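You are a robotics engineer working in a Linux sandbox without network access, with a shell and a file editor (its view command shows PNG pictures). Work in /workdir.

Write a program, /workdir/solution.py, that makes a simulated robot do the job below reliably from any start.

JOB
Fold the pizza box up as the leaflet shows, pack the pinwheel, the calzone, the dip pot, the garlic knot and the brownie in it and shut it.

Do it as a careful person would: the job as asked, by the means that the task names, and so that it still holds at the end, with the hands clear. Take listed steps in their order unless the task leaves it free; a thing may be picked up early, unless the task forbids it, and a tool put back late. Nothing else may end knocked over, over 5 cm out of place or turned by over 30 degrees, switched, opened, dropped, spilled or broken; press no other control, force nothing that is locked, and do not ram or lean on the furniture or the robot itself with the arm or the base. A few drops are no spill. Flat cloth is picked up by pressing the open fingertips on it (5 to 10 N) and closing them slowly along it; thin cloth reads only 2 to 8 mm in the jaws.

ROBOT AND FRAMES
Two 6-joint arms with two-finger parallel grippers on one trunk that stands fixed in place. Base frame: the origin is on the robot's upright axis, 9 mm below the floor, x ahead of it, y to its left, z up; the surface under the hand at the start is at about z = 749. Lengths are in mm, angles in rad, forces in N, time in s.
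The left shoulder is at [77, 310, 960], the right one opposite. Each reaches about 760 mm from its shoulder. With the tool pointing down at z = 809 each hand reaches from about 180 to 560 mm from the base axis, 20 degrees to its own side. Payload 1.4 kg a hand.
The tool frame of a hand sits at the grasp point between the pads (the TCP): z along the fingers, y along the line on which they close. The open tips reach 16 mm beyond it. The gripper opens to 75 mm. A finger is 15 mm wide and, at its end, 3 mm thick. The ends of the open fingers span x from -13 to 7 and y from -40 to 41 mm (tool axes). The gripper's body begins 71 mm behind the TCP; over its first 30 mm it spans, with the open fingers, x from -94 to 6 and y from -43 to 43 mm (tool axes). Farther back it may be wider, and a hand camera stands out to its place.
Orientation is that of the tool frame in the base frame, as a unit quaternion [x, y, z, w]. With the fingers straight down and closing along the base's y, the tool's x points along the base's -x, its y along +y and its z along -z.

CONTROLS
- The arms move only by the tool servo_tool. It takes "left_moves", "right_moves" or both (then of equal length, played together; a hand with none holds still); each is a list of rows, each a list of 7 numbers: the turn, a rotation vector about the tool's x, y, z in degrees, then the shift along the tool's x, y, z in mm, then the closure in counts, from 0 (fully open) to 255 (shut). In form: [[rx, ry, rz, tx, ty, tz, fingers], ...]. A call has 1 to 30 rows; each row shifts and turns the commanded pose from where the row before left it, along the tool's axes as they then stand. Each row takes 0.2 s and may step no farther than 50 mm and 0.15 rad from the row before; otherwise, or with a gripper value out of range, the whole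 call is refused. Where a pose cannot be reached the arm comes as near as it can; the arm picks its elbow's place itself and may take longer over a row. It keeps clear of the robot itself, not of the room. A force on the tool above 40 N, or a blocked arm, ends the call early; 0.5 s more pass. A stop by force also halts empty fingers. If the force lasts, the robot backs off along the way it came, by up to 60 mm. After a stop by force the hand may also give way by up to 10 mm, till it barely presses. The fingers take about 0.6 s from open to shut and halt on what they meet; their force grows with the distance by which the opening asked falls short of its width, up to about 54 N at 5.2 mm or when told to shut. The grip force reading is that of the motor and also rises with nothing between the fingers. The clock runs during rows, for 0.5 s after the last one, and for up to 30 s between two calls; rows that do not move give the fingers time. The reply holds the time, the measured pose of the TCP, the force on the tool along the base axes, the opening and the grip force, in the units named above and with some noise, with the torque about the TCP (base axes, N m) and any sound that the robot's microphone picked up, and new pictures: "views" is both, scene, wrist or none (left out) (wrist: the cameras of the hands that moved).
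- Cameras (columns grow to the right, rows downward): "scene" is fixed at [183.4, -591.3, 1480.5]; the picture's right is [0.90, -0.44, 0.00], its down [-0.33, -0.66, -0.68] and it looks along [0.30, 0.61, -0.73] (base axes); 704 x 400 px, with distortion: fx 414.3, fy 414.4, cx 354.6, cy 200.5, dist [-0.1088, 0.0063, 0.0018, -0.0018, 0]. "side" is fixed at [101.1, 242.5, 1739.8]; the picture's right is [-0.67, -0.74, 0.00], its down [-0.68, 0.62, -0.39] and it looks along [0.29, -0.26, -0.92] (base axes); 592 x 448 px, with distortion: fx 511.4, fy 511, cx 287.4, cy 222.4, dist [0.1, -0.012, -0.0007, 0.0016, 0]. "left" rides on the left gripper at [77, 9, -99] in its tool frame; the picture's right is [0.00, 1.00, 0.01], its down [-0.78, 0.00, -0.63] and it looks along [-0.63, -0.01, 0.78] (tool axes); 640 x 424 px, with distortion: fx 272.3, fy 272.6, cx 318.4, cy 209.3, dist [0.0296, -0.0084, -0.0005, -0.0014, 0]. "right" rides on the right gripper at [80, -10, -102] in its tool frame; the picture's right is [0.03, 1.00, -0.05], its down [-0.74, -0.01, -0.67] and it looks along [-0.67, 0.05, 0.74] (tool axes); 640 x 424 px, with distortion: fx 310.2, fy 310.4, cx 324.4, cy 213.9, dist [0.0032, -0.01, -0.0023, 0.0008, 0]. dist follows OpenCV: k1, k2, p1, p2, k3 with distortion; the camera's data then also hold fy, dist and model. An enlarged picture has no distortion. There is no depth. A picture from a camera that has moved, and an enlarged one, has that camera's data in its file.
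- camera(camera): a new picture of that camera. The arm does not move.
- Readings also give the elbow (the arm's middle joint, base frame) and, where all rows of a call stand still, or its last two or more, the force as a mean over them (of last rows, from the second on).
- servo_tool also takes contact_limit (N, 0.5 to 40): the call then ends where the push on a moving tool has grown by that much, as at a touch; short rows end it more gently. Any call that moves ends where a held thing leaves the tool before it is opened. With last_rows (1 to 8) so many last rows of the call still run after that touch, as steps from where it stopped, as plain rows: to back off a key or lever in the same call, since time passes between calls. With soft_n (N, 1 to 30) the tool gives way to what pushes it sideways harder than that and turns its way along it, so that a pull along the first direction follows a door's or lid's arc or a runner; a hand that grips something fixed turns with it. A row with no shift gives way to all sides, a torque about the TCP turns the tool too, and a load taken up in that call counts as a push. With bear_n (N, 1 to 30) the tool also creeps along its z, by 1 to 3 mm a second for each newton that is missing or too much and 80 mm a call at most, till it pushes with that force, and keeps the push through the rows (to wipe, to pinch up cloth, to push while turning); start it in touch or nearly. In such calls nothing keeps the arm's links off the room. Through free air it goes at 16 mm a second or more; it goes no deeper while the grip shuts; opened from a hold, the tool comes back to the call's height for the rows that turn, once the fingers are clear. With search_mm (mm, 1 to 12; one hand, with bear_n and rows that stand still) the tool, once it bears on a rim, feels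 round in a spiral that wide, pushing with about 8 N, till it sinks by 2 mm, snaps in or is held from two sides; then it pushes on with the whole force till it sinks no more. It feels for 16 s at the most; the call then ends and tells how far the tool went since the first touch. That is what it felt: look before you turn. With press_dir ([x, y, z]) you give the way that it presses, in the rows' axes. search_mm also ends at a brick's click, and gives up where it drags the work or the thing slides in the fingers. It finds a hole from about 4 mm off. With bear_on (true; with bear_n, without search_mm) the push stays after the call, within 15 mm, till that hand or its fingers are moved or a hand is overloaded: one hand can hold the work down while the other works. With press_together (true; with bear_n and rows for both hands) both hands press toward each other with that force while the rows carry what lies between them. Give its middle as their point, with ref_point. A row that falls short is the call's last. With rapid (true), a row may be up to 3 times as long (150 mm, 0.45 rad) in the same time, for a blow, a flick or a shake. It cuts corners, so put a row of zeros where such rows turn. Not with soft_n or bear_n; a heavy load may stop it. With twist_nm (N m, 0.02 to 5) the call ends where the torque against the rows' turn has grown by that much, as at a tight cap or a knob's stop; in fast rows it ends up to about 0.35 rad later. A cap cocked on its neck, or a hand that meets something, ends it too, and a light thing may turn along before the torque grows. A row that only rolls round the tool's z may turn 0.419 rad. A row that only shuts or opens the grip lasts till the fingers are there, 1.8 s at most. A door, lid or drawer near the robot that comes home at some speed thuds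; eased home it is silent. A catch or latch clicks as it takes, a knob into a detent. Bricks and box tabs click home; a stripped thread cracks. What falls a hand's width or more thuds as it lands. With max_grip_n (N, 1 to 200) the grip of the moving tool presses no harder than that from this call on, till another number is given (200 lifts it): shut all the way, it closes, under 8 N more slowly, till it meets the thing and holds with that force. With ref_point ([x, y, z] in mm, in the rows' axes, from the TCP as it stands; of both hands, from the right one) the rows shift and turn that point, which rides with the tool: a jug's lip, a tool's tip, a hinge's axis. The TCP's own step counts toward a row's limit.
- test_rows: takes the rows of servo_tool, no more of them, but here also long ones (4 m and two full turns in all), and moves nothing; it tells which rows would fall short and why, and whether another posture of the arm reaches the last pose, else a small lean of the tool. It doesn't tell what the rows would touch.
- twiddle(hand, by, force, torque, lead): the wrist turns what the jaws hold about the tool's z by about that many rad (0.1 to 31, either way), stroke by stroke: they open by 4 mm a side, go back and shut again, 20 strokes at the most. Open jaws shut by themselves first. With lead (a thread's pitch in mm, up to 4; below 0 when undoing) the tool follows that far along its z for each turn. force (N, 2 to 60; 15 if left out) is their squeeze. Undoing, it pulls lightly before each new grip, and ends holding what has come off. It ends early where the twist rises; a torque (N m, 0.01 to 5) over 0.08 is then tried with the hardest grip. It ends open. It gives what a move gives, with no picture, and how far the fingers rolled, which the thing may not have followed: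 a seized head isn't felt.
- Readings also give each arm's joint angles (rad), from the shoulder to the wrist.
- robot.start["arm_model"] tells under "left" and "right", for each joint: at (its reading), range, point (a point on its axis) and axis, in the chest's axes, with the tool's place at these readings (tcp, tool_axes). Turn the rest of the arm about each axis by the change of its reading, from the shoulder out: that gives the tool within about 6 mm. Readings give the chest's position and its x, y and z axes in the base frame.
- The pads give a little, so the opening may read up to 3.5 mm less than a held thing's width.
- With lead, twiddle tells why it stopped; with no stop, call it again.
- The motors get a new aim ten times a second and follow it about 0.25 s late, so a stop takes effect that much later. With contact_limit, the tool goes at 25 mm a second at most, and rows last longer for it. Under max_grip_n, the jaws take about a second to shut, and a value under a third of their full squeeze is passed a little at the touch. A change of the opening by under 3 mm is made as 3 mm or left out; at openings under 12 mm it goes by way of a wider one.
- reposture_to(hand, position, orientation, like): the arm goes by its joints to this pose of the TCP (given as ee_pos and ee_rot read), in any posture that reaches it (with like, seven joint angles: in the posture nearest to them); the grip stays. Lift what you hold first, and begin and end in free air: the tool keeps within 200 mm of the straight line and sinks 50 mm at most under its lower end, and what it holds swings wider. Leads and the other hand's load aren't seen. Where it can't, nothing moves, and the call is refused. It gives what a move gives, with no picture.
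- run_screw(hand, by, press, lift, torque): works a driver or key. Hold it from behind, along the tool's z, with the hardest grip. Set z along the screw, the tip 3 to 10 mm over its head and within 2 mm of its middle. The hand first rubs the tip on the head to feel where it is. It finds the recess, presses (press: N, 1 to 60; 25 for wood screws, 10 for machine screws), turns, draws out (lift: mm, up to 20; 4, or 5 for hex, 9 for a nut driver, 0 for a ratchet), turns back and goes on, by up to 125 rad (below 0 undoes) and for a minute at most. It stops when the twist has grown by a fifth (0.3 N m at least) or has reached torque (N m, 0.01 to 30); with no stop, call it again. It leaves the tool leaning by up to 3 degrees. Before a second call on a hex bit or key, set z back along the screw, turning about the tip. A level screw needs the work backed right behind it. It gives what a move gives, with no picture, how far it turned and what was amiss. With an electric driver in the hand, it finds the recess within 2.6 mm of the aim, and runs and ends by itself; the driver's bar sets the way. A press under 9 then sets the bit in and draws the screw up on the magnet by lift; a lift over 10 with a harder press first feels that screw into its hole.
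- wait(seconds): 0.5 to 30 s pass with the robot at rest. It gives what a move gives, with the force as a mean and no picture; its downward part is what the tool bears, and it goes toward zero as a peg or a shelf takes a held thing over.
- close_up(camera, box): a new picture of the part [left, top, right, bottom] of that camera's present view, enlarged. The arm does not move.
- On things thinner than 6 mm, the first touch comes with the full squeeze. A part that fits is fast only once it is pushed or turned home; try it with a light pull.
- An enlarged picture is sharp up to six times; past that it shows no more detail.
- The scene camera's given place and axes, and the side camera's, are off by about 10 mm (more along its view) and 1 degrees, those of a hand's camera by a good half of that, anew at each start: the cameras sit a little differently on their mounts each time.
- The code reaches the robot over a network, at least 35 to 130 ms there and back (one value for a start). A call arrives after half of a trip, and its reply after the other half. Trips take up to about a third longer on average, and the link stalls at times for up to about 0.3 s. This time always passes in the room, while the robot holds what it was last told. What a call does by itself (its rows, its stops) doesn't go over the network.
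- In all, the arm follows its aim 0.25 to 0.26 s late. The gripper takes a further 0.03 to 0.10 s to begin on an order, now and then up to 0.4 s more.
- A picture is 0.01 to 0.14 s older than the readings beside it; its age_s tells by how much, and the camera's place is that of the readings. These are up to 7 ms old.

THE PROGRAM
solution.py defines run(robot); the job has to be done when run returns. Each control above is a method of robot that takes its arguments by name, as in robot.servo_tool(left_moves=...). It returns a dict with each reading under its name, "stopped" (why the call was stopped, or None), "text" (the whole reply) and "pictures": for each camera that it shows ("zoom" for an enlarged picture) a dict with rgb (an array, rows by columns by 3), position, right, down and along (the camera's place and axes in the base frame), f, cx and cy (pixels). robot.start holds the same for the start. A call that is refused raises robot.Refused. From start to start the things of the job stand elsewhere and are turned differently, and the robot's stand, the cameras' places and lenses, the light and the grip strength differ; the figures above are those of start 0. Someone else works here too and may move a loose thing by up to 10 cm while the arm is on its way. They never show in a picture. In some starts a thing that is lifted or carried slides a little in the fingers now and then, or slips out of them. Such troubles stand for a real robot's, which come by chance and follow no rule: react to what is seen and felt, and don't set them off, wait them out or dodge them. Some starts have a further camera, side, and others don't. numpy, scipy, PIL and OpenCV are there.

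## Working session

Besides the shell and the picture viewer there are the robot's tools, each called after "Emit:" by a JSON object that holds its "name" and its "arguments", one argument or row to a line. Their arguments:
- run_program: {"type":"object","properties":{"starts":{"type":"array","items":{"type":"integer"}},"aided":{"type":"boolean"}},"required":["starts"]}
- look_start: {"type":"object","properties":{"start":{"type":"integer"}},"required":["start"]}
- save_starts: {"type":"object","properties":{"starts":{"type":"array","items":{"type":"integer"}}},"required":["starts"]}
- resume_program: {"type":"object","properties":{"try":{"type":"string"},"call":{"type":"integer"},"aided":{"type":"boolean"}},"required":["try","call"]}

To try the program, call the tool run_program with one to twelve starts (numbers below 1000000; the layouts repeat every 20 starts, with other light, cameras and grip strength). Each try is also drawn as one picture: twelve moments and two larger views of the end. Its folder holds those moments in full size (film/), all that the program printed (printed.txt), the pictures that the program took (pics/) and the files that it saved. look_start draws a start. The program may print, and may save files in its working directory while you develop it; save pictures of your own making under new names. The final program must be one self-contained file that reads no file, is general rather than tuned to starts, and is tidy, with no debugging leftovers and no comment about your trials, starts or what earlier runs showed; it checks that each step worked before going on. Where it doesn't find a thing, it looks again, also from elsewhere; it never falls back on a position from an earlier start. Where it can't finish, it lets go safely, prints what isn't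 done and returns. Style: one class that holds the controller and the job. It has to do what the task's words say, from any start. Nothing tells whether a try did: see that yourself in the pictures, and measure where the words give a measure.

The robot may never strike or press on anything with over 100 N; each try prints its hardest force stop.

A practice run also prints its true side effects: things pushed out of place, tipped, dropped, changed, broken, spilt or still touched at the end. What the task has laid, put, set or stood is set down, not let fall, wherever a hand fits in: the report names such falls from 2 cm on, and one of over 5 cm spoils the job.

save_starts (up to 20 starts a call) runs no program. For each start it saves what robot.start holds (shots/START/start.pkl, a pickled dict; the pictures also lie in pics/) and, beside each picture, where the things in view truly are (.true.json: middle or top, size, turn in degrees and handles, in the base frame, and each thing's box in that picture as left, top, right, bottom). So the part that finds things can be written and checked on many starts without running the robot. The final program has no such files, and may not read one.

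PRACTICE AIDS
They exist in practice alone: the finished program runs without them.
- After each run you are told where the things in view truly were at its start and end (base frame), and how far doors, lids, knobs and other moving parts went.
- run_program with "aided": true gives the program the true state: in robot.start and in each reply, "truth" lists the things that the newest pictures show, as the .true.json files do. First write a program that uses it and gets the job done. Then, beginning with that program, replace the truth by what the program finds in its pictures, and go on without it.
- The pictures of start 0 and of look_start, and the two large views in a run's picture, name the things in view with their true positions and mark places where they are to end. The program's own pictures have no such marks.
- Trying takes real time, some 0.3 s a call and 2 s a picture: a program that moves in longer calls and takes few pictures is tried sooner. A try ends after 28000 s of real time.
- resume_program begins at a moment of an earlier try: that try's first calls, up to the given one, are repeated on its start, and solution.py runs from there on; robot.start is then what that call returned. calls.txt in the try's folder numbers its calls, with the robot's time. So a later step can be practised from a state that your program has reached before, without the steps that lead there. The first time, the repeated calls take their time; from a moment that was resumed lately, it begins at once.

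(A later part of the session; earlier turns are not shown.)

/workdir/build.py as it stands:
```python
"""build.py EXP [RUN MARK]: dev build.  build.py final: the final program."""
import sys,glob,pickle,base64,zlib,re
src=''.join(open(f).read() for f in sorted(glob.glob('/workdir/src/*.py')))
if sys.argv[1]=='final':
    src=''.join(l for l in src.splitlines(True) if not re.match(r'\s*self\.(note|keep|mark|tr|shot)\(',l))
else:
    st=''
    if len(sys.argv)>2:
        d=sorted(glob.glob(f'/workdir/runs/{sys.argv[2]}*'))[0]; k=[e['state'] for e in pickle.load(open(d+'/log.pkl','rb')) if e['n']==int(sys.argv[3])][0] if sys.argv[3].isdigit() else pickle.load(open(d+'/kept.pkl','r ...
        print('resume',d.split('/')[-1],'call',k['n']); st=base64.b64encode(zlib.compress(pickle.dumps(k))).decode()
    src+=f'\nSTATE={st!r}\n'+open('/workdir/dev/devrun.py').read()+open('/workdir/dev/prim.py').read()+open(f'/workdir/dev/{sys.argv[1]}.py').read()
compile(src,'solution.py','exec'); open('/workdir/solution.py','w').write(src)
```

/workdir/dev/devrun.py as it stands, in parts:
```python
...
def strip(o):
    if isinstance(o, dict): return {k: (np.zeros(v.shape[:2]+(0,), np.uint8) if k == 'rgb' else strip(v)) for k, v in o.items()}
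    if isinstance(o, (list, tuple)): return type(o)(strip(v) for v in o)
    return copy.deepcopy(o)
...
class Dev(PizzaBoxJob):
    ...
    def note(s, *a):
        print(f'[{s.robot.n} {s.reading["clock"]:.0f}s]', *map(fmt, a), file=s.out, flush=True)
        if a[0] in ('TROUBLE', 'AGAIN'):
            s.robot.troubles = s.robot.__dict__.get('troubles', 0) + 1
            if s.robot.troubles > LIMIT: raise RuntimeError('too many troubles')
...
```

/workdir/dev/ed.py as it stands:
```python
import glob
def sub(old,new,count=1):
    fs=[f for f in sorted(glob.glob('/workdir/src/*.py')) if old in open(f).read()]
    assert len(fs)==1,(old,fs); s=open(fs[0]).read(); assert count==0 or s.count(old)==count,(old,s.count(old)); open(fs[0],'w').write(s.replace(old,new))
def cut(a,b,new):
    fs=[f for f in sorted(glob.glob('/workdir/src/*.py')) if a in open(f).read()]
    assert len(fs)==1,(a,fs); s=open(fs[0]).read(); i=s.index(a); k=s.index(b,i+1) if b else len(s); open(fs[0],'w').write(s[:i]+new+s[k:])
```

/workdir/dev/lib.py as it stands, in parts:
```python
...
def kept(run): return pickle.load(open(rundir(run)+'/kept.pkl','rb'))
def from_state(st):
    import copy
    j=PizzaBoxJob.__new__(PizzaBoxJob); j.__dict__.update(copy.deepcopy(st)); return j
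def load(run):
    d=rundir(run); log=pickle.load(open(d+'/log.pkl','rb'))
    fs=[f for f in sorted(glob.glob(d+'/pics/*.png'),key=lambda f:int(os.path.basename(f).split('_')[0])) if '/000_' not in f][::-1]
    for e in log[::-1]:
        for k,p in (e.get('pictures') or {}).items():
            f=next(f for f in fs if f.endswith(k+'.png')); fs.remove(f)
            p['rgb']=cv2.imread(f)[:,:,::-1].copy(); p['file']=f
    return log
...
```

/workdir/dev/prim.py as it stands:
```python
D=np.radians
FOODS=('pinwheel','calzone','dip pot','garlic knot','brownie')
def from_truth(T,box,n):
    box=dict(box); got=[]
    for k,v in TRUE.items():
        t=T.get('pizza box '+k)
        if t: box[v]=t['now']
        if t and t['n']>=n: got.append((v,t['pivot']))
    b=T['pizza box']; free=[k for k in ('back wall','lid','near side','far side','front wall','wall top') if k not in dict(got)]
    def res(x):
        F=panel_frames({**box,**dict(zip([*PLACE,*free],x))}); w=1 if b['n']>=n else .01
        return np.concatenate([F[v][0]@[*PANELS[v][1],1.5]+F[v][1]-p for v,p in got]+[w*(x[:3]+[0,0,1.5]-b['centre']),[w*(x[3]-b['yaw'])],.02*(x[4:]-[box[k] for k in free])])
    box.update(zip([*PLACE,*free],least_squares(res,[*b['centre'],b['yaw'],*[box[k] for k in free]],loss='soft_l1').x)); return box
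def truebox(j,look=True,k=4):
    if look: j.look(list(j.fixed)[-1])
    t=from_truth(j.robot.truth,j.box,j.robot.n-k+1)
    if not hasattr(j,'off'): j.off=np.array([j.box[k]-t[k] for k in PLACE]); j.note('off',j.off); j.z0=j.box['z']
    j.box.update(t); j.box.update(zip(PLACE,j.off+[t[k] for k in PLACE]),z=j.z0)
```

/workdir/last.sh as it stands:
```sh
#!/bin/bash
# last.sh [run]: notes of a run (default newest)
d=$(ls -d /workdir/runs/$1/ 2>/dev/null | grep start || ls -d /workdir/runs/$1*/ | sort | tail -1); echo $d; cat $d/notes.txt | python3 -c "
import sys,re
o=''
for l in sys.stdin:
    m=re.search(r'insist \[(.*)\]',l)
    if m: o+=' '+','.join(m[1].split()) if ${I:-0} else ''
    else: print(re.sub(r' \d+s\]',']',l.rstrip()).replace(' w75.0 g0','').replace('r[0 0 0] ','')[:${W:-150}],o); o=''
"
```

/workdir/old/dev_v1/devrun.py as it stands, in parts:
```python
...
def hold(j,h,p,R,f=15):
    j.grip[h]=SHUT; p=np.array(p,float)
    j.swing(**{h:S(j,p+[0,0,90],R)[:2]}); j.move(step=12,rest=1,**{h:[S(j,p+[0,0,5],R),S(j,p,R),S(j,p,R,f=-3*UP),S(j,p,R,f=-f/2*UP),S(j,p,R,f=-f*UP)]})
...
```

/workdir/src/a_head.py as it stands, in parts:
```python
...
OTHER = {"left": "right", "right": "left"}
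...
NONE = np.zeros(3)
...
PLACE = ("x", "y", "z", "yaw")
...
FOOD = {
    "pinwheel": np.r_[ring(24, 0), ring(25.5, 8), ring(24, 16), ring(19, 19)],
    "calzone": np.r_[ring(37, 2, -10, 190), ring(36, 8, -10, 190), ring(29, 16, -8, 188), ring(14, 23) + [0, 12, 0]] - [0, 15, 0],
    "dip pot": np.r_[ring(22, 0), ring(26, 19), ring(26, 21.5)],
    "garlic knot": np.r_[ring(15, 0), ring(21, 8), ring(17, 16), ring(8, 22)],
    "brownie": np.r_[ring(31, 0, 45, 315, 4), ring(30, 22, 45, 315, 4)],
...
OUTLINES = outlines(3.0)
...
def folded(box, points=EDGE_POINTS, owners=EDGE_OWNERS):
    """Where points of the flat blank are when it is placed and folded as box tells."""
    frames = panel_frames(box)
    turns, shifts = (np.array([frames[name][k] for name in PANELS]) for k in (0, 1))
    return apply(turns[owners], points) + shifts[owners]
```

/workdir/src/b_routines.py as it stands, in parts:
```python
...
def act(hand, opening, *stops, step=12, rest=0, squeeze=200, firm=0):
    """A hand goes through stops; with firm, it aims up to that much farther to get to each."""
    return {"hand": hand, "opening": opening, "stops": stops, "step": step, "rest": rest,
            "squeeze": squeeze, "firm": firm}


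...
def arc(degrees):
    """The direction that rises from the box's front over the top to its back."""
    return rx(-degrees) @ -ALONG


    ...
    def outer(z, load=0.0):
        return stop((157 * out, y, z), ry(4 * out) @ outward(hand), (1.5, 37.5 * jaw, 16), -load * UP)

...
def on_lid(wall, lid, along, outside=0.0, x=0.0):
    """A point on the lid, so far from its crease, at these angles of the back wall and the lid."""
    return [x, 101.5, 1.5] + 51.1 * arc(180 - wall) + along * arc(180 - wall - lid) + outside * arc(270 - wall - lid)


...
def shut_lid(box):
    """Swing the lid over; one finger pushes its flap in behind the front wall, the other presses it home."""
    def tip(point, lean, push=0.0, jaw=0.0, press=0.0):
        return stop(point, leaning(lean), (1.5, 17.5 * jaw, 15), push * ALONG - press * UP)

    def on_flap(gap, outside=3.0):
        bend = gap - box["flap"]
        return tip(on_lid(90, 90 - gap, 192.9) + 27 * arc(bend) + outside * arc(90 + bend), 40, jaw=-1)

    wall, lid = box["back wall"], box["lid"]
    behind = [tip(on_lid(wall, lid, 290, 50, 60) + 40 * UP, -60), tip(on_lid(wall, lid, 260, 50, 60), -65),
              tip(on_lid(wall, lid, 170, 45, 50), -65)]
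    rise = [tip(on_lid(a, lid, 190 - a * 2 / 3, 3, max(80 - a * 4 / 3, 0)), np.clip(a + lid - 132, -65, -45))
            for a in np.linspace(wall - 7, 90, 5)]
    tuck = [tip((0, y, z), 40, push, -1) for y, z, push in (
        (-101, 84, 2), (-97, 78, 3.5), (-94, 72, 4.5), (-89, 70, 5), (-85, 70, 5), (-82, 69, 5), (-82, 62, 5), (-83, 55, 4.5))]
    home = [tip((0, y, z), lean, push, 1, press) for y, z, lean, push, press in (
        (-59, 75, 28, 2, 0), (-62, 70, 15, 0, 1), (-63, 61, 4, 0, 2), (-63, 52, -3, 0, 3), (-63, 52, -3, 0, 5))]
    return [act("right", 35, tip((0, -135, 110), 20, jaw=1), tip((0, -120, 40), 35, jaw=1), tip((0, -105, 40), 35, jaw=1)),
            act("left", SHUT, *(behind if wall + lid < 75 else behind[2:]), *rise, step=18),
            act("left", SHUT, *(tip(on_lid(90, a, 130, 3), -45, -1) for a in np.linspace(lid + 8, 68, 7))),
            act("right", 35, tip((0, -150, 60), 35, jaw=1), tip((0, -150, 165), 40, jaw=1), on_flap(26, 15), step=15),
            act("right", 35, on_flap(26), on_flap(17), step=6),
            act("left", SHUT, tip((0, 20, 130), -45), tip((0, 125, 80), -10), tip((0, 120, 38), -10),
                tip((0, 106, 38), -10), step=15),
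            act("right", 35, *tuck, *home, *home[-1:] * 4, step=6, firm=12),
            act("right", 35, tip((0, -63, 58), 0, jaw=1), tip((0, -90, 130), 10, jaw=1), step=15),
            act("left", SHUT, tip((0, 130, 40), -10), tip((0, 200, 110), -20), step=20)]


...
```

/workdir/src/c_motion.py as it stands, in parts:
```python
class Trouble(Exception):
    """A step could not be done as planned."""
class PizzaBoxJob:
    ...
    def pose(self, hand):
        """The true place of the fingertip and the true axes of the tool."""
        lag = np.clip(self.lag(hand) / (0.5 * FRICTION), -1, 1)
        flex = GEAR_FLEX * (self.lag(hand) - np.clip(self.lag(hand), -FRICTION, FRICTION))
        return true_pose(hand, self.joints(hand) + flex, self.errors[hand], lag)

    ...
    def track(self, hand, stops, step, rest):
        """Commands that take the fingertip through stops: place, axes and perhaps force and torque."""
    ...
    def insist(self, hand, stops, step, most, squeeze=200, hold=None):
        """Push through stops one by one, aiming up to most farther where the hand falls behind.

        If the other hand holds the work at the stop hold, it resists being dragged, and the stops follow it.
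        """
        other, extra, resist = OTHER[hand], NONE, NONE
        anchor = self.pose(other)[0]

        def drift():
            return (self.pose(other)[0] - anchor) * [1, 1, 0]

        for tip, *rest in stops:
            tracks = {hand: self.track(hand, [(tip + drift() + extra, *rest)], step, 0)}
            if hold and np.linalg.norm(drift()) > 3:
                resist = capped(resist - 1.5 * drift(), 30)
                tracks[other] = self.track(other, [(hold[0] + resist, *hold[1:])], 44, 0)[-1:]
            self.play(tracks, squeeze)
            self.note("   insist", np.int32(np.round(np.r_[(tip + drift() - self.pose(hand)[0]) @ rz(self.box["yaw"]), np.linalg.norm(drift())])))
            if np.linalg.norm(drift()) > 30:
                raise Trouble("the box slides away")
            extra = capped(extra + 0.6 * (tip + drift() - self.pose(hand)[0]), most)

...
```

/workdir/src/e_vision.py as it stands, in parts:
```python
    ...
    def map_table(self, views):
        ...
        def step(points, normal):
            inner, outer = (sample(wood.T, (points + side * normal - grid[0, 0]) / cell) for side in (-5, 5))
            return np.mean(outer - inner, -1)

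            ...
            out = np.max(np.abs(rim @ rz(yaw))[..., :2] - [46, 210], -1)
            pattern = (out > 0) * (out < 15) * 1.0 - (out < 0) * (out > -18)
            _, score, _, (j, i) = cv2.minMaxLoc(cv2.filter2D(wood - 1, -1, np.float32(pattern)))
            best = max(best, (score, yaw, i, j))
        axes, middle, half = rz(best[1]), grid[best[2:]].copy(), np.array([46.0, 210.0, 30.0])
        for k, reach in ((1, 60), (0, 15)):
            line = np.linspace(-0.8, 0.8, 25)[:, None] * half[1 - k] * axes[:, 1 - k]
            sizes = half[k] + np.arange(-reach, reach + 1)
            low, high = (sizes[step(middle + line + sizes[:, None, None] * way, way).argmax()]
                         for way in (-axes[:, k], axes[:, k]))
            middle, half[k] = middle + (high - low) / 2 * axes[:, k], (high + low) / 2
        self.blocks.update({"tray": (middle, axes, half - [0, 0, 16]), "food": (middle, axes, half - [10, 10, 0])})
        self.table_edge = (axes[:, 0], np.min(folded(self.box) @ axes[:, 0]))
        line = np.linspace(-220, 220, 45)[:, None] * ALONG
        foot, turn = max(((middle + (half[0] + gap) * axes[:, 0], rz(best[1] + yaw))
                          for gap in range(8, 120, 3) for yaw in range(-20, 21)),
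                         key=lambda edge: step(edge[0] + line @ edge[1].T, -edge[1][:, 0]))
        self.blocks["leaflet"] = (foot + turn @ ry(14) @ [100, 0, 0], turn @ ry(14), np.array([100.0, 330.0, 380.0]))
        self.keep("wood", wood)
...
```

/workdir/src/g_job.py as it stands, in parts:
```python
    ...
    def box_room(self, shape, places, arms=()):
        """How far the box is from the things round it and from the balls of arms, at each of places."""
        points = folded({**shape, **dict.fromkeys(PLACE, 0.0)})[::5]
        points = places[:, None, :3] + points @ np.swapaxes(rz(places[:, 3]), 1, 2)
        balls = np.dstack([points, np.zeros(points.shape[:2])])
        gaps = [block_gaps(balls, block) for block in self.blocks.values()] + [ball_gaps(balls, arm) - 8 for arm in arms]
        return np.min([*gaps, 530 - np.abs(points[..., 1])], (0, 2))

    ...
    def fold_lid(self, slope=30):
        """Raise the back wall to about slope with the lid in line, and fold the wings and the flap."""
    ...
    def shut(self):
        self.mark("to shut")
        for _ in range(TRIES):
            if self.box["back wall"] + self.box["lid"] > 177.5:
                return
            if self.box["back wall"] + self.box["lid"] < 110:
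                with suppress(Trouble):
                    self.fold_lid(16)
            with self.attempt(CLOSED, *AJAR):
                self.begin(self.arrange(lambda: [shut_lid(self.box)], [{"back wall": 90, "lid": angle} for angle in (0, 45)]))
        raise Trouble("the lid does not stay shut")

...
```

View /tmp/m.png

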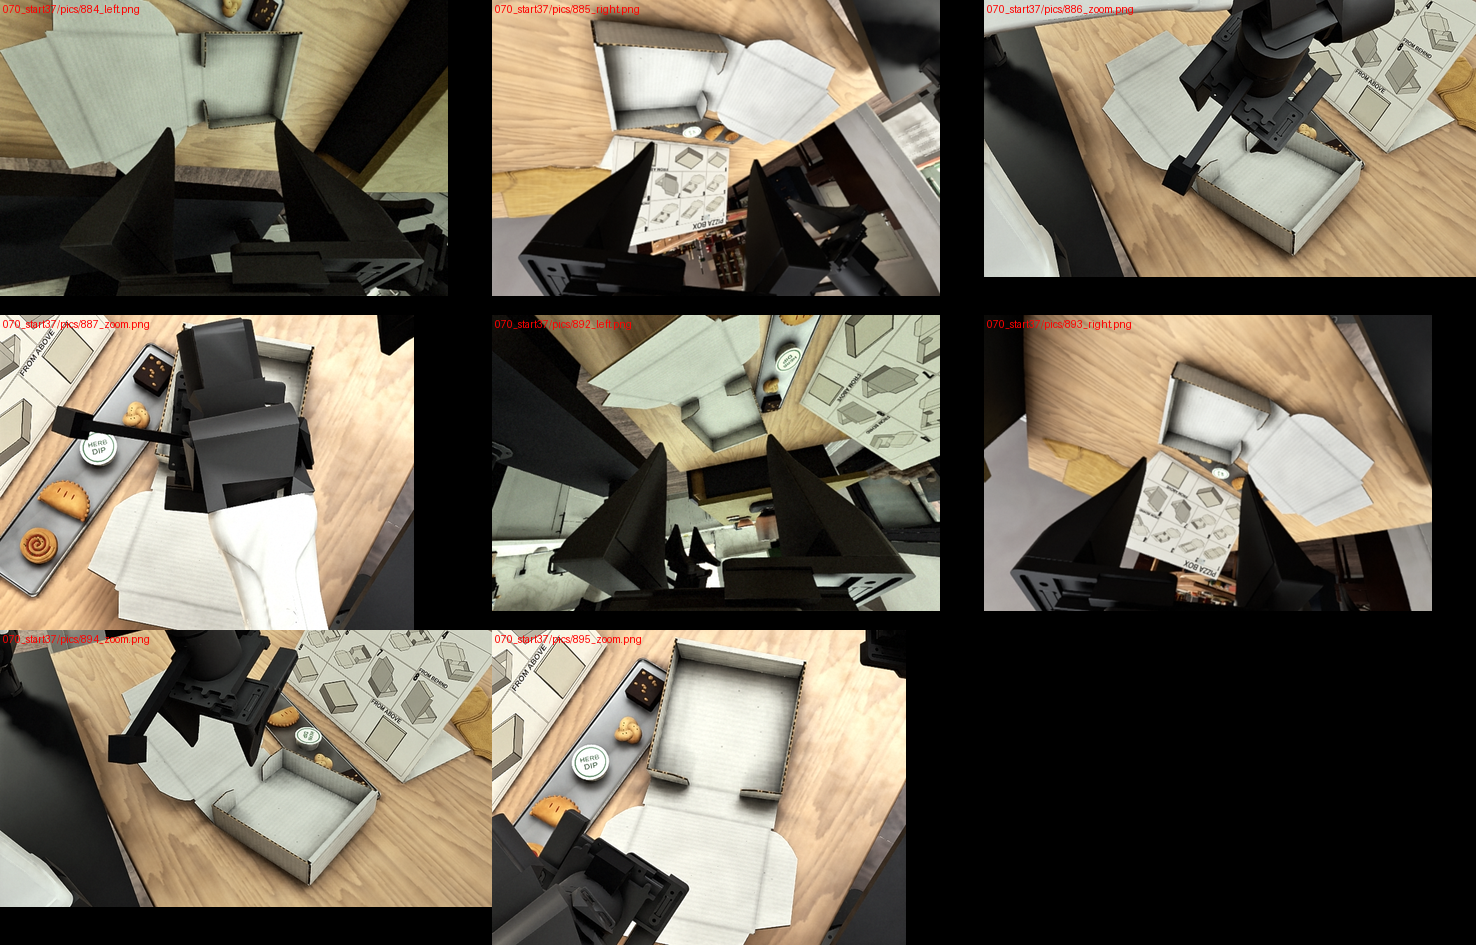

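```bash
cd /workdir && cat > dev/trayv.py <<'E'
exec(open('/workdir/dev/lib.py').read())
ims=[]
for d in sorted(sum([glob.glob('/workdir/runs/'+a+'*') for a in sys.argv[1:]],[])):
    try: K=pickle.load(open(d+'/kept.pkl','rb')); j=from_state(K['mark cal'])
    except Exception: continue
    L=pickle.load(open(d+'/log.pkl','rb'))
    T=[t for e in L[:200] for t in e.get('truth') or [] if 'tray' in t['name']]
    m,a,h=j.blocks['tray']
    F={t['name']:t for e in L[:200] for t in e.get('truth') or [] if t['name'] in FOOD}
    fs=np.array([(np.array(t['centre'])+j.off[:3]-m)@a for t in F.values()])
    print(d[-11:],np.int32(m[:2]),'yaw %.0f'%np.degrees(np.arctan2(a[1,0],a[0,0])),h[:2],'food x %.0f %.0f y %.0f %.0f'%(fs[:,0].min(),fs[:,0].max(),fs[:,1].min(),fs[:,1].max()),len(j.food), T and (np.round((np.array(T[0]['centre'])+j.off[:3]-m)@a)[:2],T[0]['size'],T[0]['yaw']))
    if '070' in d: ims.append(K['wood'])
cv2.imwrite('/tmp/m.png',np.uint8(255*np.vstack([np.hstack(ims[i:i+3]) for i in range(0,12,3)]).clip(0,1)))
E
python3 dev/trayv.py 068 070; cat src/f_tray.py | head -90
```

```text
/068_start0 [576  14] yaw 7 [ 48.  209.5] food x -19 10 y -166 176 5 (array([-1., -2.]), [423.0, 99.0, 8.0], -83.0)
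/068_start1 [563 -40] yaw 6 [ 48.  216.5] food x -19 18 y -150 151 5 (array([ 0., -5.]), [434.0, 100.0, 8.0], -85.0)
068_start10 [636  54] yaw 8 [ 48. 211.] food x -22 8 y -188 159 5 (array([-2., -2.]), [424.0, 99.0, 8.0], -82.0)
068_start11 [ 612 -147] yaw -11 [ 46.5 204.5] food x -12 14 y -148 140 5 (array([-1.,  0.]), [410.0, 94.0, 8.0], -101.0)
068_start12 [511 -74] yaw -17 [ 48. 215.] food x -19 9 y -155 150 5 (array([ 1., -3.]), [432.0, 98.0, 8.0], -108.0)
068_start13 [605 111] yaw 15 [ 49.  206.5] food x -16 15 y -143 176 5 (array([1., 2.]), [415.0, 99.0, 8.0], -75.0)
068_start15 [555   0] yaw -14 [ 48.5 214. ] food x -13 12 y -168 170 5 (array([-1., -0.]), [428.0, 99.0, 8.0], -103.0)
/068_start2 [561  74] yaw 8 [ 48. 217.] food x -19 -1 y -167 192 5 (array([-1., -0.]), [437.0, 99.0, 8.0], -82.0)
/068_start3 [560 -40] yaw -6 [ 47.5 206. ] food x -8 15 y -145 141 5 (array([-0.,  2.]), [410.0, 95.0, 7.0], -96.0)
/068_start4 [ 577 -136] yaw -3 [ 46.5 209.5] food x -21 12 y -176 175 5 (array([-0.,  3.]), [419.0, 93.0, 8.0], -93.0)
/068_start6 [559 100] yaw 14 [ 46. 209.] food x -13 10 y -171 175 5 (array([-1., -0.]), [420.0, 98.0, 8.0], -76.0)
/068_start8 [541  59] yaw -3 [ 46.  202.5] food x -27 3 y -136 169 5 (array([-1., -1.]), [407.0, 98.0, 8.0], -93.0)
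070_start21 [565 -43] yaw 6 [ 49.  215.5] food x -18 19 y -147 154 5 (array([ 1., -1.]), [434.0, 100.0, 8.0], -85.0)
070_start25 [548  30] yaw 4 [ 47.5 210. ] food x -27 9 y -170 150 5 (array([-0., -1.]), [422.0, 97.0, 7.0], -86.0)
070_start27 [610  35] yaw -3 [ 45. 211.] food x -17 -2 y -141 146 5 (array([-2., -4.]), [419.0, 93.0, 8.0], -93.0)
070_start28 [543  54] yaw -2 [ 47. 202.] food x -24 9 y -137 167 5 (array([ 4., -3.]), [407.0, 98.0, 8.0], -93.0)
070_start29 [561 -53] yaw -10 [ 46. 209.] food x -10 14 y -174 145 5 (array([-3., -2.]), [416.0, 94.0, 8.0], -100.0)
070_start31 [ 614 -147] yaw -10 [ 46.5 204. ] food x -11 12 y -149 139 5 (array([ 0., -1.]), [410.0, 94.0, 8.0], -101.0)
070_start34 [553 -56] yaw -7 [ 45.  210.5] food x -19 14 y -171 162 5 (array([-1.,  1.]), [424.0, 93.0, 8.0], -97.0)
070_start35 [554   2] yaw -13 [ 49. 214.] food x -11 13 y -170 169 5 (array([ 1., -2.]), [428.0, 99.0, 8.0], -103.0)
070_start36 [602 -30] yaw 9 [ 47.5 202. ] food x -24 -10 y -156 143 5 (array([-1.,  0.]), [407.0, 97.0, 8.0], 99.0)
070_start37 [588  38] yaw 2 [ 47.5 209. ] food x -13 4 y -172 140 5 (array([ 1., -5.]), [421.0, 98.0, 8.0], -89.0)
070_start38 [605 -33] yaw 1 [ 46. 212.] food x -21 -12 y -164 171 5 (array([ 0., -0.]), [425.0, 94.0, 8.0], -89.0)
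070_start39 [525  12] yaw 3 [ 47. 189.] food x -21 15 y -212 162 5 (array([  1., -27.]), [432.0, 96.0, 8.0], -87.0)

    # ------------------------------------------------------------------ finding the food

    def with_colours(self, view):
        """The view with, for each piece, an image of how like it the colour is and one in which it stands out."""
        logs = np.log(cv2.GaussianBlur(np.float32(view["rgb"] / self.white[view["name"]]), (0, 0), 0.6) + np.float32(0.08))
        colour = logs @ np.float32([[1, 1, 0], [0, -1, 1], [0, 0, -1]])
        cues = {name: (np.exp(-np.sum(((colour - np.float32(usual)) / np.float32(spread)) ** 2, -1) / 2), colour @ np.float32(way))
                for name, (usual, spread, way) in COLOURS.items()}
        lines = cv2.morphologyEx(colour, cv2.MORPH_BLACKHAT, np.ones((9, 9)))
        ink = np.clip(np.minimum(12 * lines[..., 0], 40 * lines[..., 1]) - 0.6, 0, 1) * (colour[..., 1] < 0.03)
        paper = cv2.morphologyEx(cues["dip pot"][0], cv2.MORPH_CLOSE, np.ones((9, 9)))
        cues["dip pot"] = (paper * np.minimum(5 * cv2.GaussianBlur(ink * paper, (0, 0), 5), 1), cues["dip pot"][1])
        return {**view, "cues": cues}

    def food_spots(self, views):
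        """For each piece the few places on the table where a patch of its colour and size shows."""
        cell = 4.0
        grid = np.moveaxis(np.mgrid[170:760:cell, -600:600:cell, 0:1], 0, -1)[:, :, 0] + (self.box["z"] + 3.5) * UP
        sights = [self.in_sight(view, grid + 17 * UP) for view in views]
        spots = {}
        for name in FOOD:
            plan = sum(pick(view["cues"][name][0], pixels) * seen for view, (pixels, seen) in zip(views, sights))
            plan = plan / (sum(seen for _, seen in sights) + 0.7)
            patch = cv2.GaussianBlur(plan, (0, 0), 10 / cell)
            patch -= cv2.morphologyEx(patch, cv2.MORPH_OPEN, cv2.getStructuringElement(cv2.MORPH_ELLIPSE, (17, 17)))
            patch *= patch == cv2.dilate(patch, np.ones((11, 11)))
            spots[name] = grid.reshape(-1, 3)[np.argsort(-patch.ravel())[:12]]
        return spots

    def fit_piece(self, views, name, piece):
        """The place, turn and size near those of piece that match the views best; how well (0 to 1); how much shows."""
        period = {"calzone": 360, "brownie": 90}.get(name, 0)
        crown = np.r_[ring(5, 19)[::2], ring(13, 17)]
        others = np.reshape([food_balls(other, known) for other, known in self.food.items()
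                             if other != name and np.linalg.norm(known[:2] - piece[:2]) > 27], (-1, 4))

        def weights(view, points):
            hidden = behind_balls(view["position"], points.reshape(-1, 3), others).reshape(points.shape[:-1])
            steepness = np.clip(unit(view["position"] - piece[:3])[2] * 2.5 - 0.8, 0, 1)
            return (self.in_sight(view, points)[1] & ~hidden).all(0) * steepness / points.shape[1]

        sights = [(view, weights(view, food_borders(name, piece, view["position"])), tops)
                  for view in views if (tops := weights(view, piece[:3] + crown[None])).any()]
        amount = sum(tops.sum() for _, _, tops in sights)

        def match(piece, shifts):
            colour, contrast = np.zeros((2, len(shifts)))
            for view, pairs, tops in sights:
                like, stark = view["cues"][name]
                colour += pick(like, project(view, piece[:3] + crown + shifts[:, None])[0]) @ tops
                within, without = pick(stark, project(view, food_borders(name, piece, view["position"])[:, None] + shifts[:, None])[0])
                contrast += np.tanh(3 * (within - without)) @ pairs
            contrast /= sum(pairs.sum() for _, pairs, _ in sights) + 0.1
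            scores = np.maximum(contrast, 0) * np.sqrt(colour / (amount + 0.01)) - 2 * (piece[4] - 1) ** 2
            return scores.max(), piece + [*shifts[scores.argmax()], 0, 0]

        for shifts, turns, sizes in ((lattice(12, 3), np.arange(0, max(period, 1), 15), [0]),
                                     (lattice(3, 1), np.arange(-9, 10, 3) if period else [0], [0]),
                                     (lattice(1.5, 0.75), [0], [-0.06, -0.03, 0, 0.03, 0.06])):
            score, piece = max((match(piece + [0, 0, 0, *change], shifts) for change in product(turns, sizes)),
                               key=lambda fit: fit[0])
        return piece, score, amount

    def search_food(self, views):
        """Find the pieces of food; one whose last place does not show is taken to be still there."""
        views = [self.with_colours(view) for view in views]
        options = {}
        for name, spots in self.food_spots(views).items():
            last = self.food.get(name)
            options[name] = [(0.2, None)]
            if last is not None:
                piece, score, amount = self.fit_piece(views, name, last)
                options[name].append(((score * amount + 0.12) / (amount + 0.3) + 0.05, piece if score * amount > 0.25 else last))
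                spots = spots[np.linalg.norm(spots - last[:3], axis=1) > 10]
            for spot in spots:
                piece, score, amount = self.fit_piece(views, name, np.r_[spot, 0, 1])
                options[name].append((score * amount / (amount + 0.3), piece))

        def merit(choice):
            places = np.array([piece[:2] for _, piece in choice if piece is not None]).reshape(-1, 2)
            return sum(score for score, _ in choice) - np.sum(cdist(places, places) < 27) + len(places)

        best = max(product(*(sorted(some, key=lambda option: -option[0])[:4] for some in options.values())), key=merit)
        self.food = {name: piece for name, (_, piece) in zip(options, best) if piece is not None}
        self.keep("options", options)
```

View /tmp/m.png

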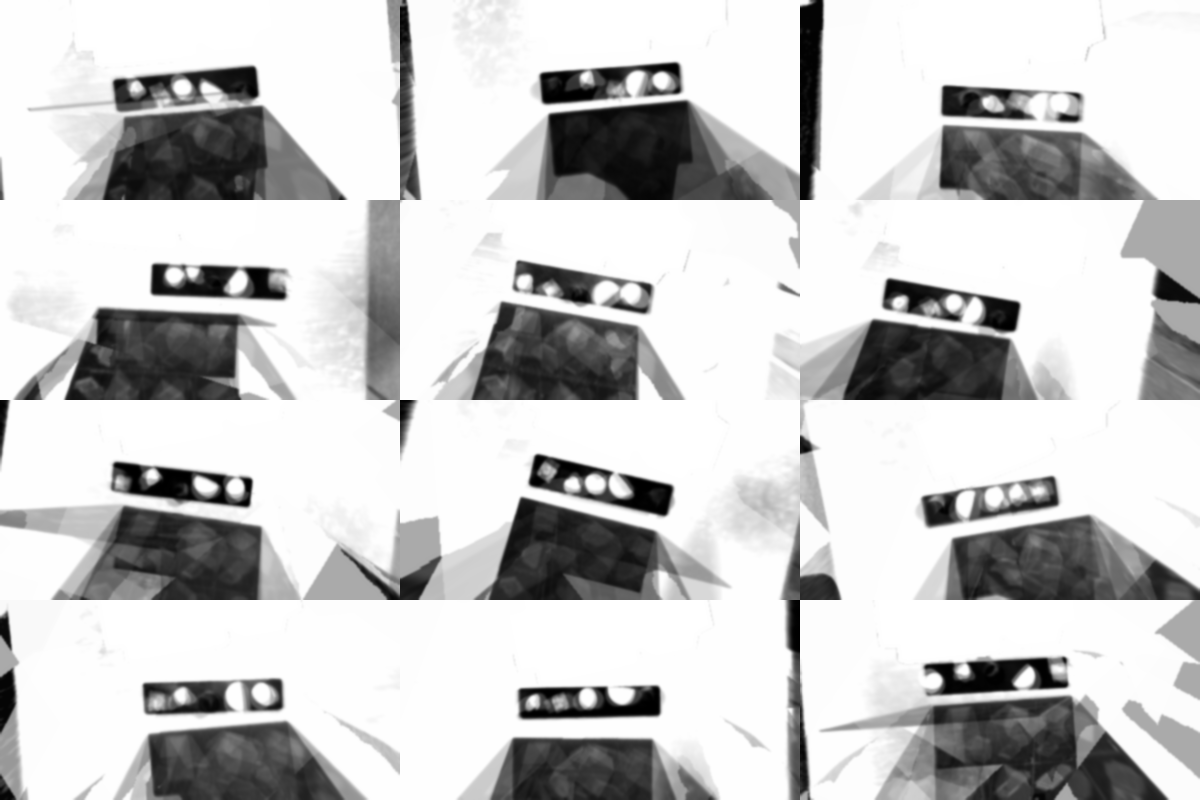

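```bash
cd /workdir && grep -n "^def folded" -B32 -A14 src/a_head.py | cut -c1-160; grep -n "OUTLINES =" -B12 -A3 src/a_head.py | cut -c1-160; python3 - <<'E'
import pickle,glob
for d in sorted(glob.glob('/workdir/runs/070*')):
    L=pickle.load(open(d+'/log.pkl','rb'))
    import re
    s=[l for l in open(d+'/notes.txt') if ' fits ' in l][-1]
    print(d[-7:],s[:110].strip())
E
```

```text
440-    """Directions in a picture, in a form whose product with another is the sum of cos(a) and cos(2a)."""
441-    x, y = np.moveaxis(unit(directions), -1, 0)
442-    return np.stack([x, y, x * x - y * y, 2 * x * y], -1)
443-
444-
445-def lattice(reach, step):
446-    """Level shifts in both directions, up to reach."""
447-    steps = np.arange(-reach, reach + 0.01, step)
448-    return np.array(list(product(steps, steps, [0.0])))
449-
450-
451-def outlines(step):
452-    """Points along the panels' outlines, their outward normals, their panels and the panel beyond (-1: none)."""
453-    shapes = [np.float32(panel[3]) for panel in PANELS.values()]
454-    entries = []
455-    for owner, outline in [*enumerate(shapes), (0, SLOT), (0, mirrored(SLOT))]:
456-        corners = np.array(outline, float)
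457-        for a, b in zip(corners, np.roll(corners, -1, 0)):
458-            length, along = np.linalg.norm(b - a), unit(b - a)
459-            normal = np.array([along[1], -along[0]])
460-            for s in np.linspace(2, length - 2, int(max(length - 1.5, 0) / step)):
461-                beside = tuple(map(float, a + along * s + 0.7 * normal))
462-                beyond = [k for k, shape in enumerate(shapes) if k != owner and cv2.pointPolygonTest(shape, beside, False) >= 0]
463-                entries.append(([*(a + along * s), CARD], [*normal, 0.0], owner, max(beyond, default=-1)))
464-    return [np.array(column) for column in zip(*entries)]
465-
466-
467-OUTLINES = outlines(3.0)
468-EDGE_POINTS, EDGE_NORMALS, EDGE_OWNERS, _ = (column[OUTLINES[3] < 0] for column in OUTLINES)
469-PANEL_BOUNDS = np.array([[np.min(panel[3], 0), np.max(panel[3], 0)] for panel in PANELS.values()], np.float32)
470-
471-
472:def folded(box, points=EDGE_POINTS, owners=EDGE_OWNERS):
473-    """Where points of the flat blank are when it is placed and folded as box tells."""
474-    frames = panel_frames(box)
475-    turns, shifts = (np.array([frames[name][k] for name in PANELS]) for k in (0, 1))
476-    return apply(turns[owners], points) + shifts[owners]
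455-    for owner, outline in [*enumerate(shapes), (0, SLOT), (0, mirrored(SLOT))]:
456-        corners = np.array(outline, float)
457-        for a, b in zip(corners, np.roll(corners, -1, 0)):
458-            length, along = np.linalg.norm(b - a), unit(b - a)
459-            normal = np.array([along[1], -along[0]])
460-            for s in np.linspace(2, length - 2, int(max(length - 1.5, 0) / step)):
461-                beside = tuple(map(float, a + along * s + 0.7 * normal))
462-                beyond = [k for k, shape in enumerate(shapes) if k != owner and cv2.pointPolygonTest(shape, beside, False) >= 0]
463-                entries.append(([*(a + along * s), CARD], [*normal, 0.0], owner, max(beyond, default=-1)))
464-    return [np.array(column) for column in zip(*entries)]
465-
466-
467:OUTLINES = outlines(3.0)
468-EDGE_POINTS, EDGE_NORMALS, EDGE_OWNERS, _ = (column[OUTLINES[3] < 0] for column in OUTLINES)
469-PANEL_BOUNDS = np.array([[np.min(panel[3], 0), np.max(panel[3], 0)] for panel in PANELS.values()], np.float32)
470-
start21 [3861 4949s]   fits [[-753, 26], [-692, 26], [-187, 28], [-906, 25], [-616, 26]]
start25 [1412 1567s]   fits [[907, 44], [862, 43], [1150, 49], [955, 48], [1112, 51]]
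start27 [1403 1486s]   fits [[1492, 56], [1464, 54], [1453, 54], [1325, 54], [1352, 57]]
start28 [1676 1767s]   fits [[1334, 50], [1415, 50], [1431, 51], [1042, 45], [1160, 49]]
start29 [1562 1684s]   fits [[990, 45], [1615, 57], [372, 36], [1465, 57], [1483, 58]]
start31 [1520 1651s]   fits [[1012, 50], [939, 45], [356, 36], [841, 44], [865, 46]]
start34 [1732 1910s]   fits [[1637, 57], [578, 41], [1766, 60], [1691, 60], [1705, 62]]
start35 [1753 1856s]   fits [[1053, 47], [1524, 53], [1604, 57], [1346, 53], [1496, 56]]
start36 [1512 1618s]   fits [[1845, 58], [1777, 56], [1772, 57], [1562, 57], [1618, 59]]
start37 [1664 1822s]   fits [[1033, 47], [1037, 48], [872, 43], [1084, 50], [1216, 53]]
start38 [1545 1741s]   fits [[714, 41], [522, 38], [1317, 50], [1161, 51], [1125, 51]]
start39 [2747 3043s]   fits [[1301, 55]]
```

```bash
cd /workdir && python3 - <<'E'
exec(open('/workdir/dev/ed.py').read())
sub('''PANEL_BOUNDS = np.array(''','''HULL_POINTS, _, HULL_OWNERS, _ = (column[(OUTLINES[3] < 0) | (OUTLINES[2] == 0)][::5] for column in OUTLINES)
PANEL_BOUNDS = np.array(''')
sub('''folded({**shape, **dict.fromkeys(PLACE, 0.0)})[::5]''','''folded({**shape, **dict.fromkeys(PLACE, 0.0)}, HULL_POINTS, HULL_OWNERS)''')
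sub('''            low, high = (sizes[step(middle + line + sizes[:, None, None] * way, way).argmax()]
                         for way in (-axes[:, k], axes[:, k]))
''','''            lows, highs = (step(middle + line + sizes[:, None, None] * way, way) for way in (-axes[:, k], axes[:, k]))
            pairs = np.add.outer(lows, highs) - (np.abs(np.add.outer(sizes, sizes) - 2 * half[k]) > 22)
            low, high = sizes[list(np.unravel_index(pairs.argmax(), pairs.shape))]
''')
sub('''        If the other hand holds the work at the stop hold, it resists being dragged, and the stops follow it.
        """
        other, extra, resist = OTHER[hand], NONE, NONE
        anchor = self.pose(other)[0]

        def drift():
            return (self.pose(other)[0] - anchor) * [1, 1, 0]

        for tip, *rest in stops:
            tracks = {hand: self.track(hand, [(tip + drift() + extra, *rest)], step, 0)}
            if hold and np.linalg.norm(drift()) > 3:
''','''        If the other hand is on the work at the stop hold, the stops follow it. It resists being dragged
        if it bears on the work, and pushes back if it only stands behind it.
        """
        other, extra, resist = OTHER[hand], NONE, NONE
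        anchor = self.pose(other)

        def drift():
            return (self.pose(other)[0] - anchor[0]) * [1, 1, 0]

        for tip, axes, force, torque in stops:
            tracks = {hand: self.track(hand, [(tip + drift() + extra, axes, force, torque)], step, 0)}
            if hold and not hold[2].any():
                tracks[other] = self.track(other, [(*anchor, force * [-0.6, -0.6, 0])], 44, 0)[-1:]
            elif hold and np.linalg.norm(drift()) > 3:
''')
sub('''    def on_flap(gap, outside=3.0):
        bend = gap - box["flap"]
        return tip(on_lid(90, 90 - gap, 192.9) + 27 * arc(bend) + outside * arc(90 + bend), 40, jaw=-1)

    wall, lid = box["back wall"], box["lid"]
''','''    def on_flap(gap, fold, outside=3.0, push=0.0):
        return tip(on_lid(90, 90 - gap, 192.9) + 27 * arc(gap - fold) + outside * arc(90 + gap - fold), 40, push, -1)

    wall, lid, flap = box["back wall"], box["lid"], box["flap"]
''')
sub('''    tuck = [tip((0, y, z), 40, push, -1) for y, z, push in (
        (-101, 84, 2), (-97, 78, 3.5), (-94, 72, 4.5), (-89, 70, 5), (-85, 70, 5), (-82, 69, 5), (-82, 62, 5), (-83, 55, 4.5))]
''','''    tuck = [on_flap(gap, max(fold, flap), 1, push) for gap, fold, push in (
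        (17, 72, 2), (17, 86, 3.5), (17, 98, 4.5), (17, 108, 5), (17, 115, 5), (15, 116, 5), (12, 116, 5), (8.5, 114, 4.5))]
''')
sub('''on_flap(26, 15), step=15),
            act("right", 35, on_flap(26), on_flap(17), step=6),''','''on_flap(26, flap, 15), step=15),
            act("right", 35, on_flap(26, flap), on_flap(17, flap), step=6),''')
sub('''            if self.box["back wall"] + self.box["lid"] < 110:
                with suppress(Trouble):
                    self.fold_lid(16)
''','''            if self.box["back wall"] < 40:
                with suppress(Trouble):
                    self.fold_lid(16)
            if self.box["flap"] < 35:
                raise Trouble("the flap is bent back")
''')
E
cat > dev/x10.py <<'E'
def experiment(j):
    j.shut(); j.note('END', j.box['back wall'], j.box['lid'])
E
python3 - <<'E'
exec(open('/workdir/dev/lib.py').read())
r=shut_lid({'back wall':22,'lid':8,'flap':56})
for s in r[6]['stops']: print(s[0], s[0]+s[1]@[0,-17.5,0])
E
python3 build.py x10 070_start21 "to shut"
```

```text
[  0.   -85.87  98.7 ] [  0.   -99.28  87.45]
[  0.   -80.17  95.4 ] [  0.   -93.58  84.15]
[  0.   -74.78  93.74] [  0.   -88.18  82.49]
[  0.   -70.09  93.23] [  0.   -83.5   81.99]
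[  0.   -66.8   93.37] [  0.   -80.2   82.12]
[  0.   -67.25  87.08] [  0.   -80.66  75.83]
[  0.   -68.22  77.52] [  0.   -81.62  66.27]
[  0.   -69.62  66.08] [  0.   -83.03  54.83]
[ -0.   -74.45  66.78] [ -0.   -89.9   58.57]
[ -0.   -78.9   65.47] [ -0.   -95.81  60.94]
[ -0.   -80.46  59.78] [ -0.   -97.91  58.56]
[ -0.   -80.48  52.92] [ -0.   -97.95  53.83]
[ -0.   -80.48  52.92] [ -0.   -97.95  53.83]
[ -0.   -80.48  52.92] [ -0.   -97.95  53.83]
[ -0.   -80.48  52.92] [ -0.   -97.95  53.83]
[ -0.   -80.48  52.92] [ -0.   -97.95  53.83]
[ -0.   -80.48  52.92] [ -0.   -97.95  53.83]
resume 070_start21 call 1669
```

```bash
cd /workdir && head -3 runs/069_start11/notes.txt | cut -c1-150; head -3 runs/069_start11/calls.txt | cut -c1-150; python3 build.py x10 068_start11 "to shut"; grep -n "to shut" runs/068_start11/notes.txt
```

```text
[1338 1493s] margins [-33.1]
[1338 1493s] move [ 430.8 -232.7  739.6    0.4] by [-49.4  49.9   0.   -2.3] 20.9 [60.3]
[1347 1513s]   confirm 1312 3168 1312
1 0.2 s test_rows
2 3.4 s servo_tool
3 3.6 s camera
resume 068_start11 call 1972
564:[1338 1493s] MARK to shut
837:[1972 2348s] MARK to shut
```

```bash
cd /workdir && python3 build.py x10 068_start11 1338
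```

```text
resume 068_start11 call 1338
```

Emit:
{"name": "resume_program", "arguments": {
  "try": "068_start11",
  "call": 1338,
  "aided": true
}}

```text
start 11: the program ran to its end; ended at 1746 s after 201 calls; force stops 0; side effects: none; picture: runs/071_start11/film.png
truly, at the start (base frame, mm): pizza box middle [371.0, -123.0, 739.0], turned -12.0 degrees; pinwheel middle [600.0, -138.0, 752.0], turned -144.0 degrees; pizza box inside top [371.0, -122.0, 741.0], turned -12.0 degrees; calzone middle [628.0, -80.0, 752.0], turned -29.0 degrees; dip pot middle [645.0, -12.0, 753.0], turned -134.0 degrees; garlic knot middle [596.0, -296.0, 754.0], turned -2.0 degrees; brownie middle [611.0, -204.0, 752.0], turned 30.0 degrees; pizza box front wall middle [344.0, -248.0, 739.0], turned to -0.0 degrees (shut 90.0, open 0.0); pizza box wall top middle [338.0, -276.0, 739.0], turned to -0.0 degrees (shut 90.0, open 0.0); pizza box inner wall middle [332.0, -304.0, 739.0], turned to 0.0 degrees (shut 90.0, open 0.0); pizza box left front ear middle [224.0, -222.0, 739.0], turned to -0.0 degrees (shut 90.0, open 0.0); pizza box right front ear middle [463.0, -274.0, 739.0], turned to -0.0 degrees (shut 90.0, open 0.0); pizza box left side middle [251.0, -98.0, 739.0], turned to 0.0 degrees (shut 90.0, open 0.0); pizza box lid flap middle [448.0, 235.0, 739.0], turned to 0.0 degrees (shut 90.0, open 0.0); pizza box right side middle [490.0, -149.0, 739.0], turned to 0.0 degrees (shut 90.0, open 0.0); pizza box back wall middle [398.0, 1.0, 739.0], turned to -0.0 degrees (shut 90.0, open 0.0)
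truly, at the end (base frame, mm): pizza box middle [362.0, -203.0, 739.0], turned -4.0 degrees; pinwheel middle [399.0, -198.0, 751.0], turned -163.0 degrees; pizza box inside top [362.0, -201.0, 741.0], turned -4.0 degrees; calzone middle [329.0, -147.0, 751.0], turned -6.0 degrees; dip pot middle [402.0, -267.0, 752.0], turned 91.0 degrees; garlic knot middle [311.0, -257.0, 753.0], turned 115.0 degrees; brownie middle [330.0, -215.0, 751.0], turned 71.0 degrees; pizza box wall top middle [355.0, -301.0, 791.0], turned to 82.7 degrees (shut 90.0, open 0.0); pizza box left front ear middle [288.0, -296.0, 765.0], turned to 89.6 degrees (shut 90.0, open 0.0); pizza box inner wall middle [355.0, -297.0, 766.0], turned to 96.4 degrees (shut 90.0, open 0.0); pizza box front wall middle [354.0, -304.0, 765.0], turned to 89.5 degrees (shut 90.0, open 0.0); pizza box lid flap middle [355.0, -293.0, 764.0], turned to 86.0 degrees (shut 90.0, open 0.0); pizza box lid middle [363.0, -196.0, 788.0], turned to 93.8 degrees (shut 90.0, open 0.0); pizza box left lid wing middle [270.0, -192.0, 767.0], turned to 89.5 degrees (shut 90.0, open 0.0); pizza box left side middle [266.0, -195.0, 765.0], turned to 89.9 degrees (shut 90.0, open 0.0); pizza box right front ear middle [422.0, -306.0, 765.0], turned to 89.6 degrees (shut 90.0, open 0.0)
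truly, parts that move: pizza box front wall turns from 90 (shut) to 0 (open) degrees: -0 at the start, -0.2 to 90.6 on the way, 89.5 at the end; pizza box wall top turns from 90 (shut) to 0 (open) degrees: -0 at the start, -0.1 to 98.2 on the way, 82.7 at the end; pizza box inner wall turns from 90 (shut) to 0 (open) degrees: 0 at the start, 0 to 109.2 on the way, 96.4 at the end; pizza box left front ear turns from 90 (shut) to 0 (open) degrees: -0 at the start, -34.7 to 156.6 on the way, 89.6 at the end; pizza box right front ear turns from 90 (shut) to 0 (open) degrees: -0 at the start, -27.9 to 149.9 on the way, 89.6 at the end; pizza box left side turns from 90 (shut) to 0 (open) degrees: 0 at the start, 0 to 148.4 on the way, 89.9 at the end; pizza box lid flap turns from 90 (shut) to 0 (open) degrees: 0 at the start, -17.8 to 119.3 on the way, 86 at the end; pizza box right side turns from 90 (shut) to 0 (open) degrees: 0 at the start, 0 to 146.4 on the way, 89.9 at the end
```

```bash
cd /workdir; W=135 I=1 ./last.sh 071 2>/dev/null| grep -v fits | tail -22; python3 dev/tuck.py 071 22
```

```text
[1441] margins [-37.7] 
[1441] move [ 406.6 -235.2  739.6    5.3] by [-47.1  28.7   0.   -9.2] 20.0 [69.5] 
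[1448]   confirm 1172 3089 1172 
[1450] R [-2 -100 23] e[-2 -2 1] w55.4 g0 | 
[1452] R w8.6 g54 | wt=83 
[1462] R [0 -100 25] e[0 -2 3] w8.6 g54 | X=359 Y=-210 YAW=-4  -2,2,2,0 0,2,1,0 1,1,1,0
[1464] R [4 -99 95] e[4 -1 -2] r[0 -1 0] w39.6 g0 | 
[1474] seen [0.5 1.4 0. ] | 
[1474] margins [20.1] 
[1479]   confirm 1670 3658 1670 
[1481] R [-3 -121 29] e[-3 -2 -1] r[0 1 0] w34.6 g0 | 
[1483] L [2 85 183] e[2 2 1] r[-1 0 0] w0.0 g37 | lid=18 
[1485] L [1 -18 109] e[1 0 5] r[-1 0 0] w0.0 g37 | lid=65 
[1487] R [-3 -91 145] e[-3 -2 -2] r[0 1 0] w34.6 g0 | 
[1489] R [-1 -91 107] e[-1 1 2] w34.6 g0 | lid=72 flap=62 
[1491] L [2 109 36] e[2 3 -2] w0.0 g38 | nbe=90 fbe=90 bw=90 
[1525] R [2 -77 52] e[2 3 -1] r[-1 -1 0] w34.6 g0 | bw=88 flap=87 X=362 Y=-203  2,-3,-4,2 -2,2,-3,2 7,2,1,3 3,3,0,6 2,1,1,6 1,1,-2,6 0,1,3,6 -1,-1,0,6 -2,-3,1,6 -2,-5,2,5 -2,-2,3,4 -2,1,-1,5 -1,3,0,5 -2,2,1,5 -2,2,1,5 -2,2,1,5 -1,1,1,5
[1527] R [2 -108 124] e[2 -1 -3] r[-1 -1 0] w34.6 g0 | lid=93 
[1529] L [3 200 108] e[3 0 -2] r[1 0 1] w0.0 g38 | 
[1539] seen [-1.2  0.7  0.3] WRONG flap=58(86) | 
[1539] END 87.5 94.2 
[1539] real 422.5 cpu 44.4 
/workdir/runs/071_start11
1487 R  -3  -90  145 L  -17 box  -0  -1   0 t0 bw  23 lid  65 flap  56 fw  90 wt  83 crease  156 214 edge  122 239
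1489 R  -1  -89  107 L  -19 box  -0  -1   0 t0 bw  23 lid  72 flap  62 fw  90 wt  83 crease  134 214 edge   95 230
1491 R  -1  -90  106 L  110 box  -0  -1   0 t0 bw  90 lid  72 flap  62 fw  90 wt  83 crease  -82 112 edge -113  83
1493 R  -1  -84  103 L  108 box  -0  -1   0 t0 bw  86 lid  76 flap  69 fw  90 wt  83 crease  -79 111 edge -105  78
1495 R  -0  -82   98 L  108 box  -0   1   0 t0 bw  86 lid  77 flap  73 fw  90 wt  83 crease  -80 108 edge -103  73
1497 R  -6  -78   93 L  108 box   0   4  -1 t0 bw  87 lid  80 flap  83 fw  90 wt  83 crease  -84  96 edge  -98  56
1499 R  -2  -72   93 L  109 box   0   5  -1 t0 bw  86 lid  80 flap  95 fw  90 wt  83 crease  -83  96 edge  -89  54
1501 R  -2  -67   93 L  110 box   1   5  -1 t0 bw  86 lid  80 flap 114 fw  90 wt  83 crease  -83  97 edge  -75  55
1503 R  -1  -68   89 L  109 box   1   6  -1 t0 bw  86 lid  81 flap 116 fw  90 wt  83 crease  -84  93 edge  -74  52
1505 R  -1  -69   75 L  109 box   2   6  -1 t0 bw  87 lid  85 flap 119 fw  90 wt  83 crease  -87  78 edge  -71  39
1507 R  -1  -70   66 L  108 box   2   7   0 t0 bw  87 lid   9 flap 117 fw  90 wt  83 crease   82 244 edge   47 221
1509 R  -1  -73   65 L  108 box   2   7   0 t0 bw  87 lid   9 flap  98 fw  90 wt  83 crease   81 244 edge   40 233
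1511 R  -0  -76   64 L  107 box   2   7   0 t0 bw  88 lid   9 flap  91 fw  90 wt  83 crease   79 244 edge   37 238
1513 R  -0  -81   57 L  106 box   2   7   0 t0 bw  88 lid   9 flap  89 fw  90 wt  83 crease   78 244 edge   36 239
1515 R  -0  -83   54 L  108 box   2   6   0 t0 bw  88 lid   9 flap  87 fw  90 wt  83 crease   78 244 edge   36 240
1517 R  -1  -84   53 L  107 box   2   6   0 t0 bw  88 lid   9 flap  87 fw  90 wt  83 crease   78 244 edge   35 241
1519 R  -0  -84   52 L  107 box   2   6   0 t0 bw  88 lid   9 flap  87 fw  90 wt  83 crease   78 244 edge   35 241
1521 R   0  -84   52 L  107 box   2   6   0 t0 bw  88 lid   9 flap  87 fw  90 wt  83 crease   77 244 edge   35 240
1523 R   0  -84   52 L  107 box   2   6   0 t0 bw  88 lid   9 flap  87 fw  90 wt  83 crease   77 244 edge   35 240
1525 R  -1  -83   52 L  107 box   2   6   0 t0 bw  88 lid   9 flap  87 fw  90 wt  83 crease   77 244 edge   35 240
1527 R  -1 -114  124 L  107 box   2   6   0 t0 bw  88 lid  93 flap  87 fw  90 wt  83 crease  -90  48 edge  -91   6
1529 R  -4 -112  125 L  194 box   2   6   0 t0 bw  88 lid  94 flap  86 fw  90 wt  83 crease  -89  48 edge  -91   6
```

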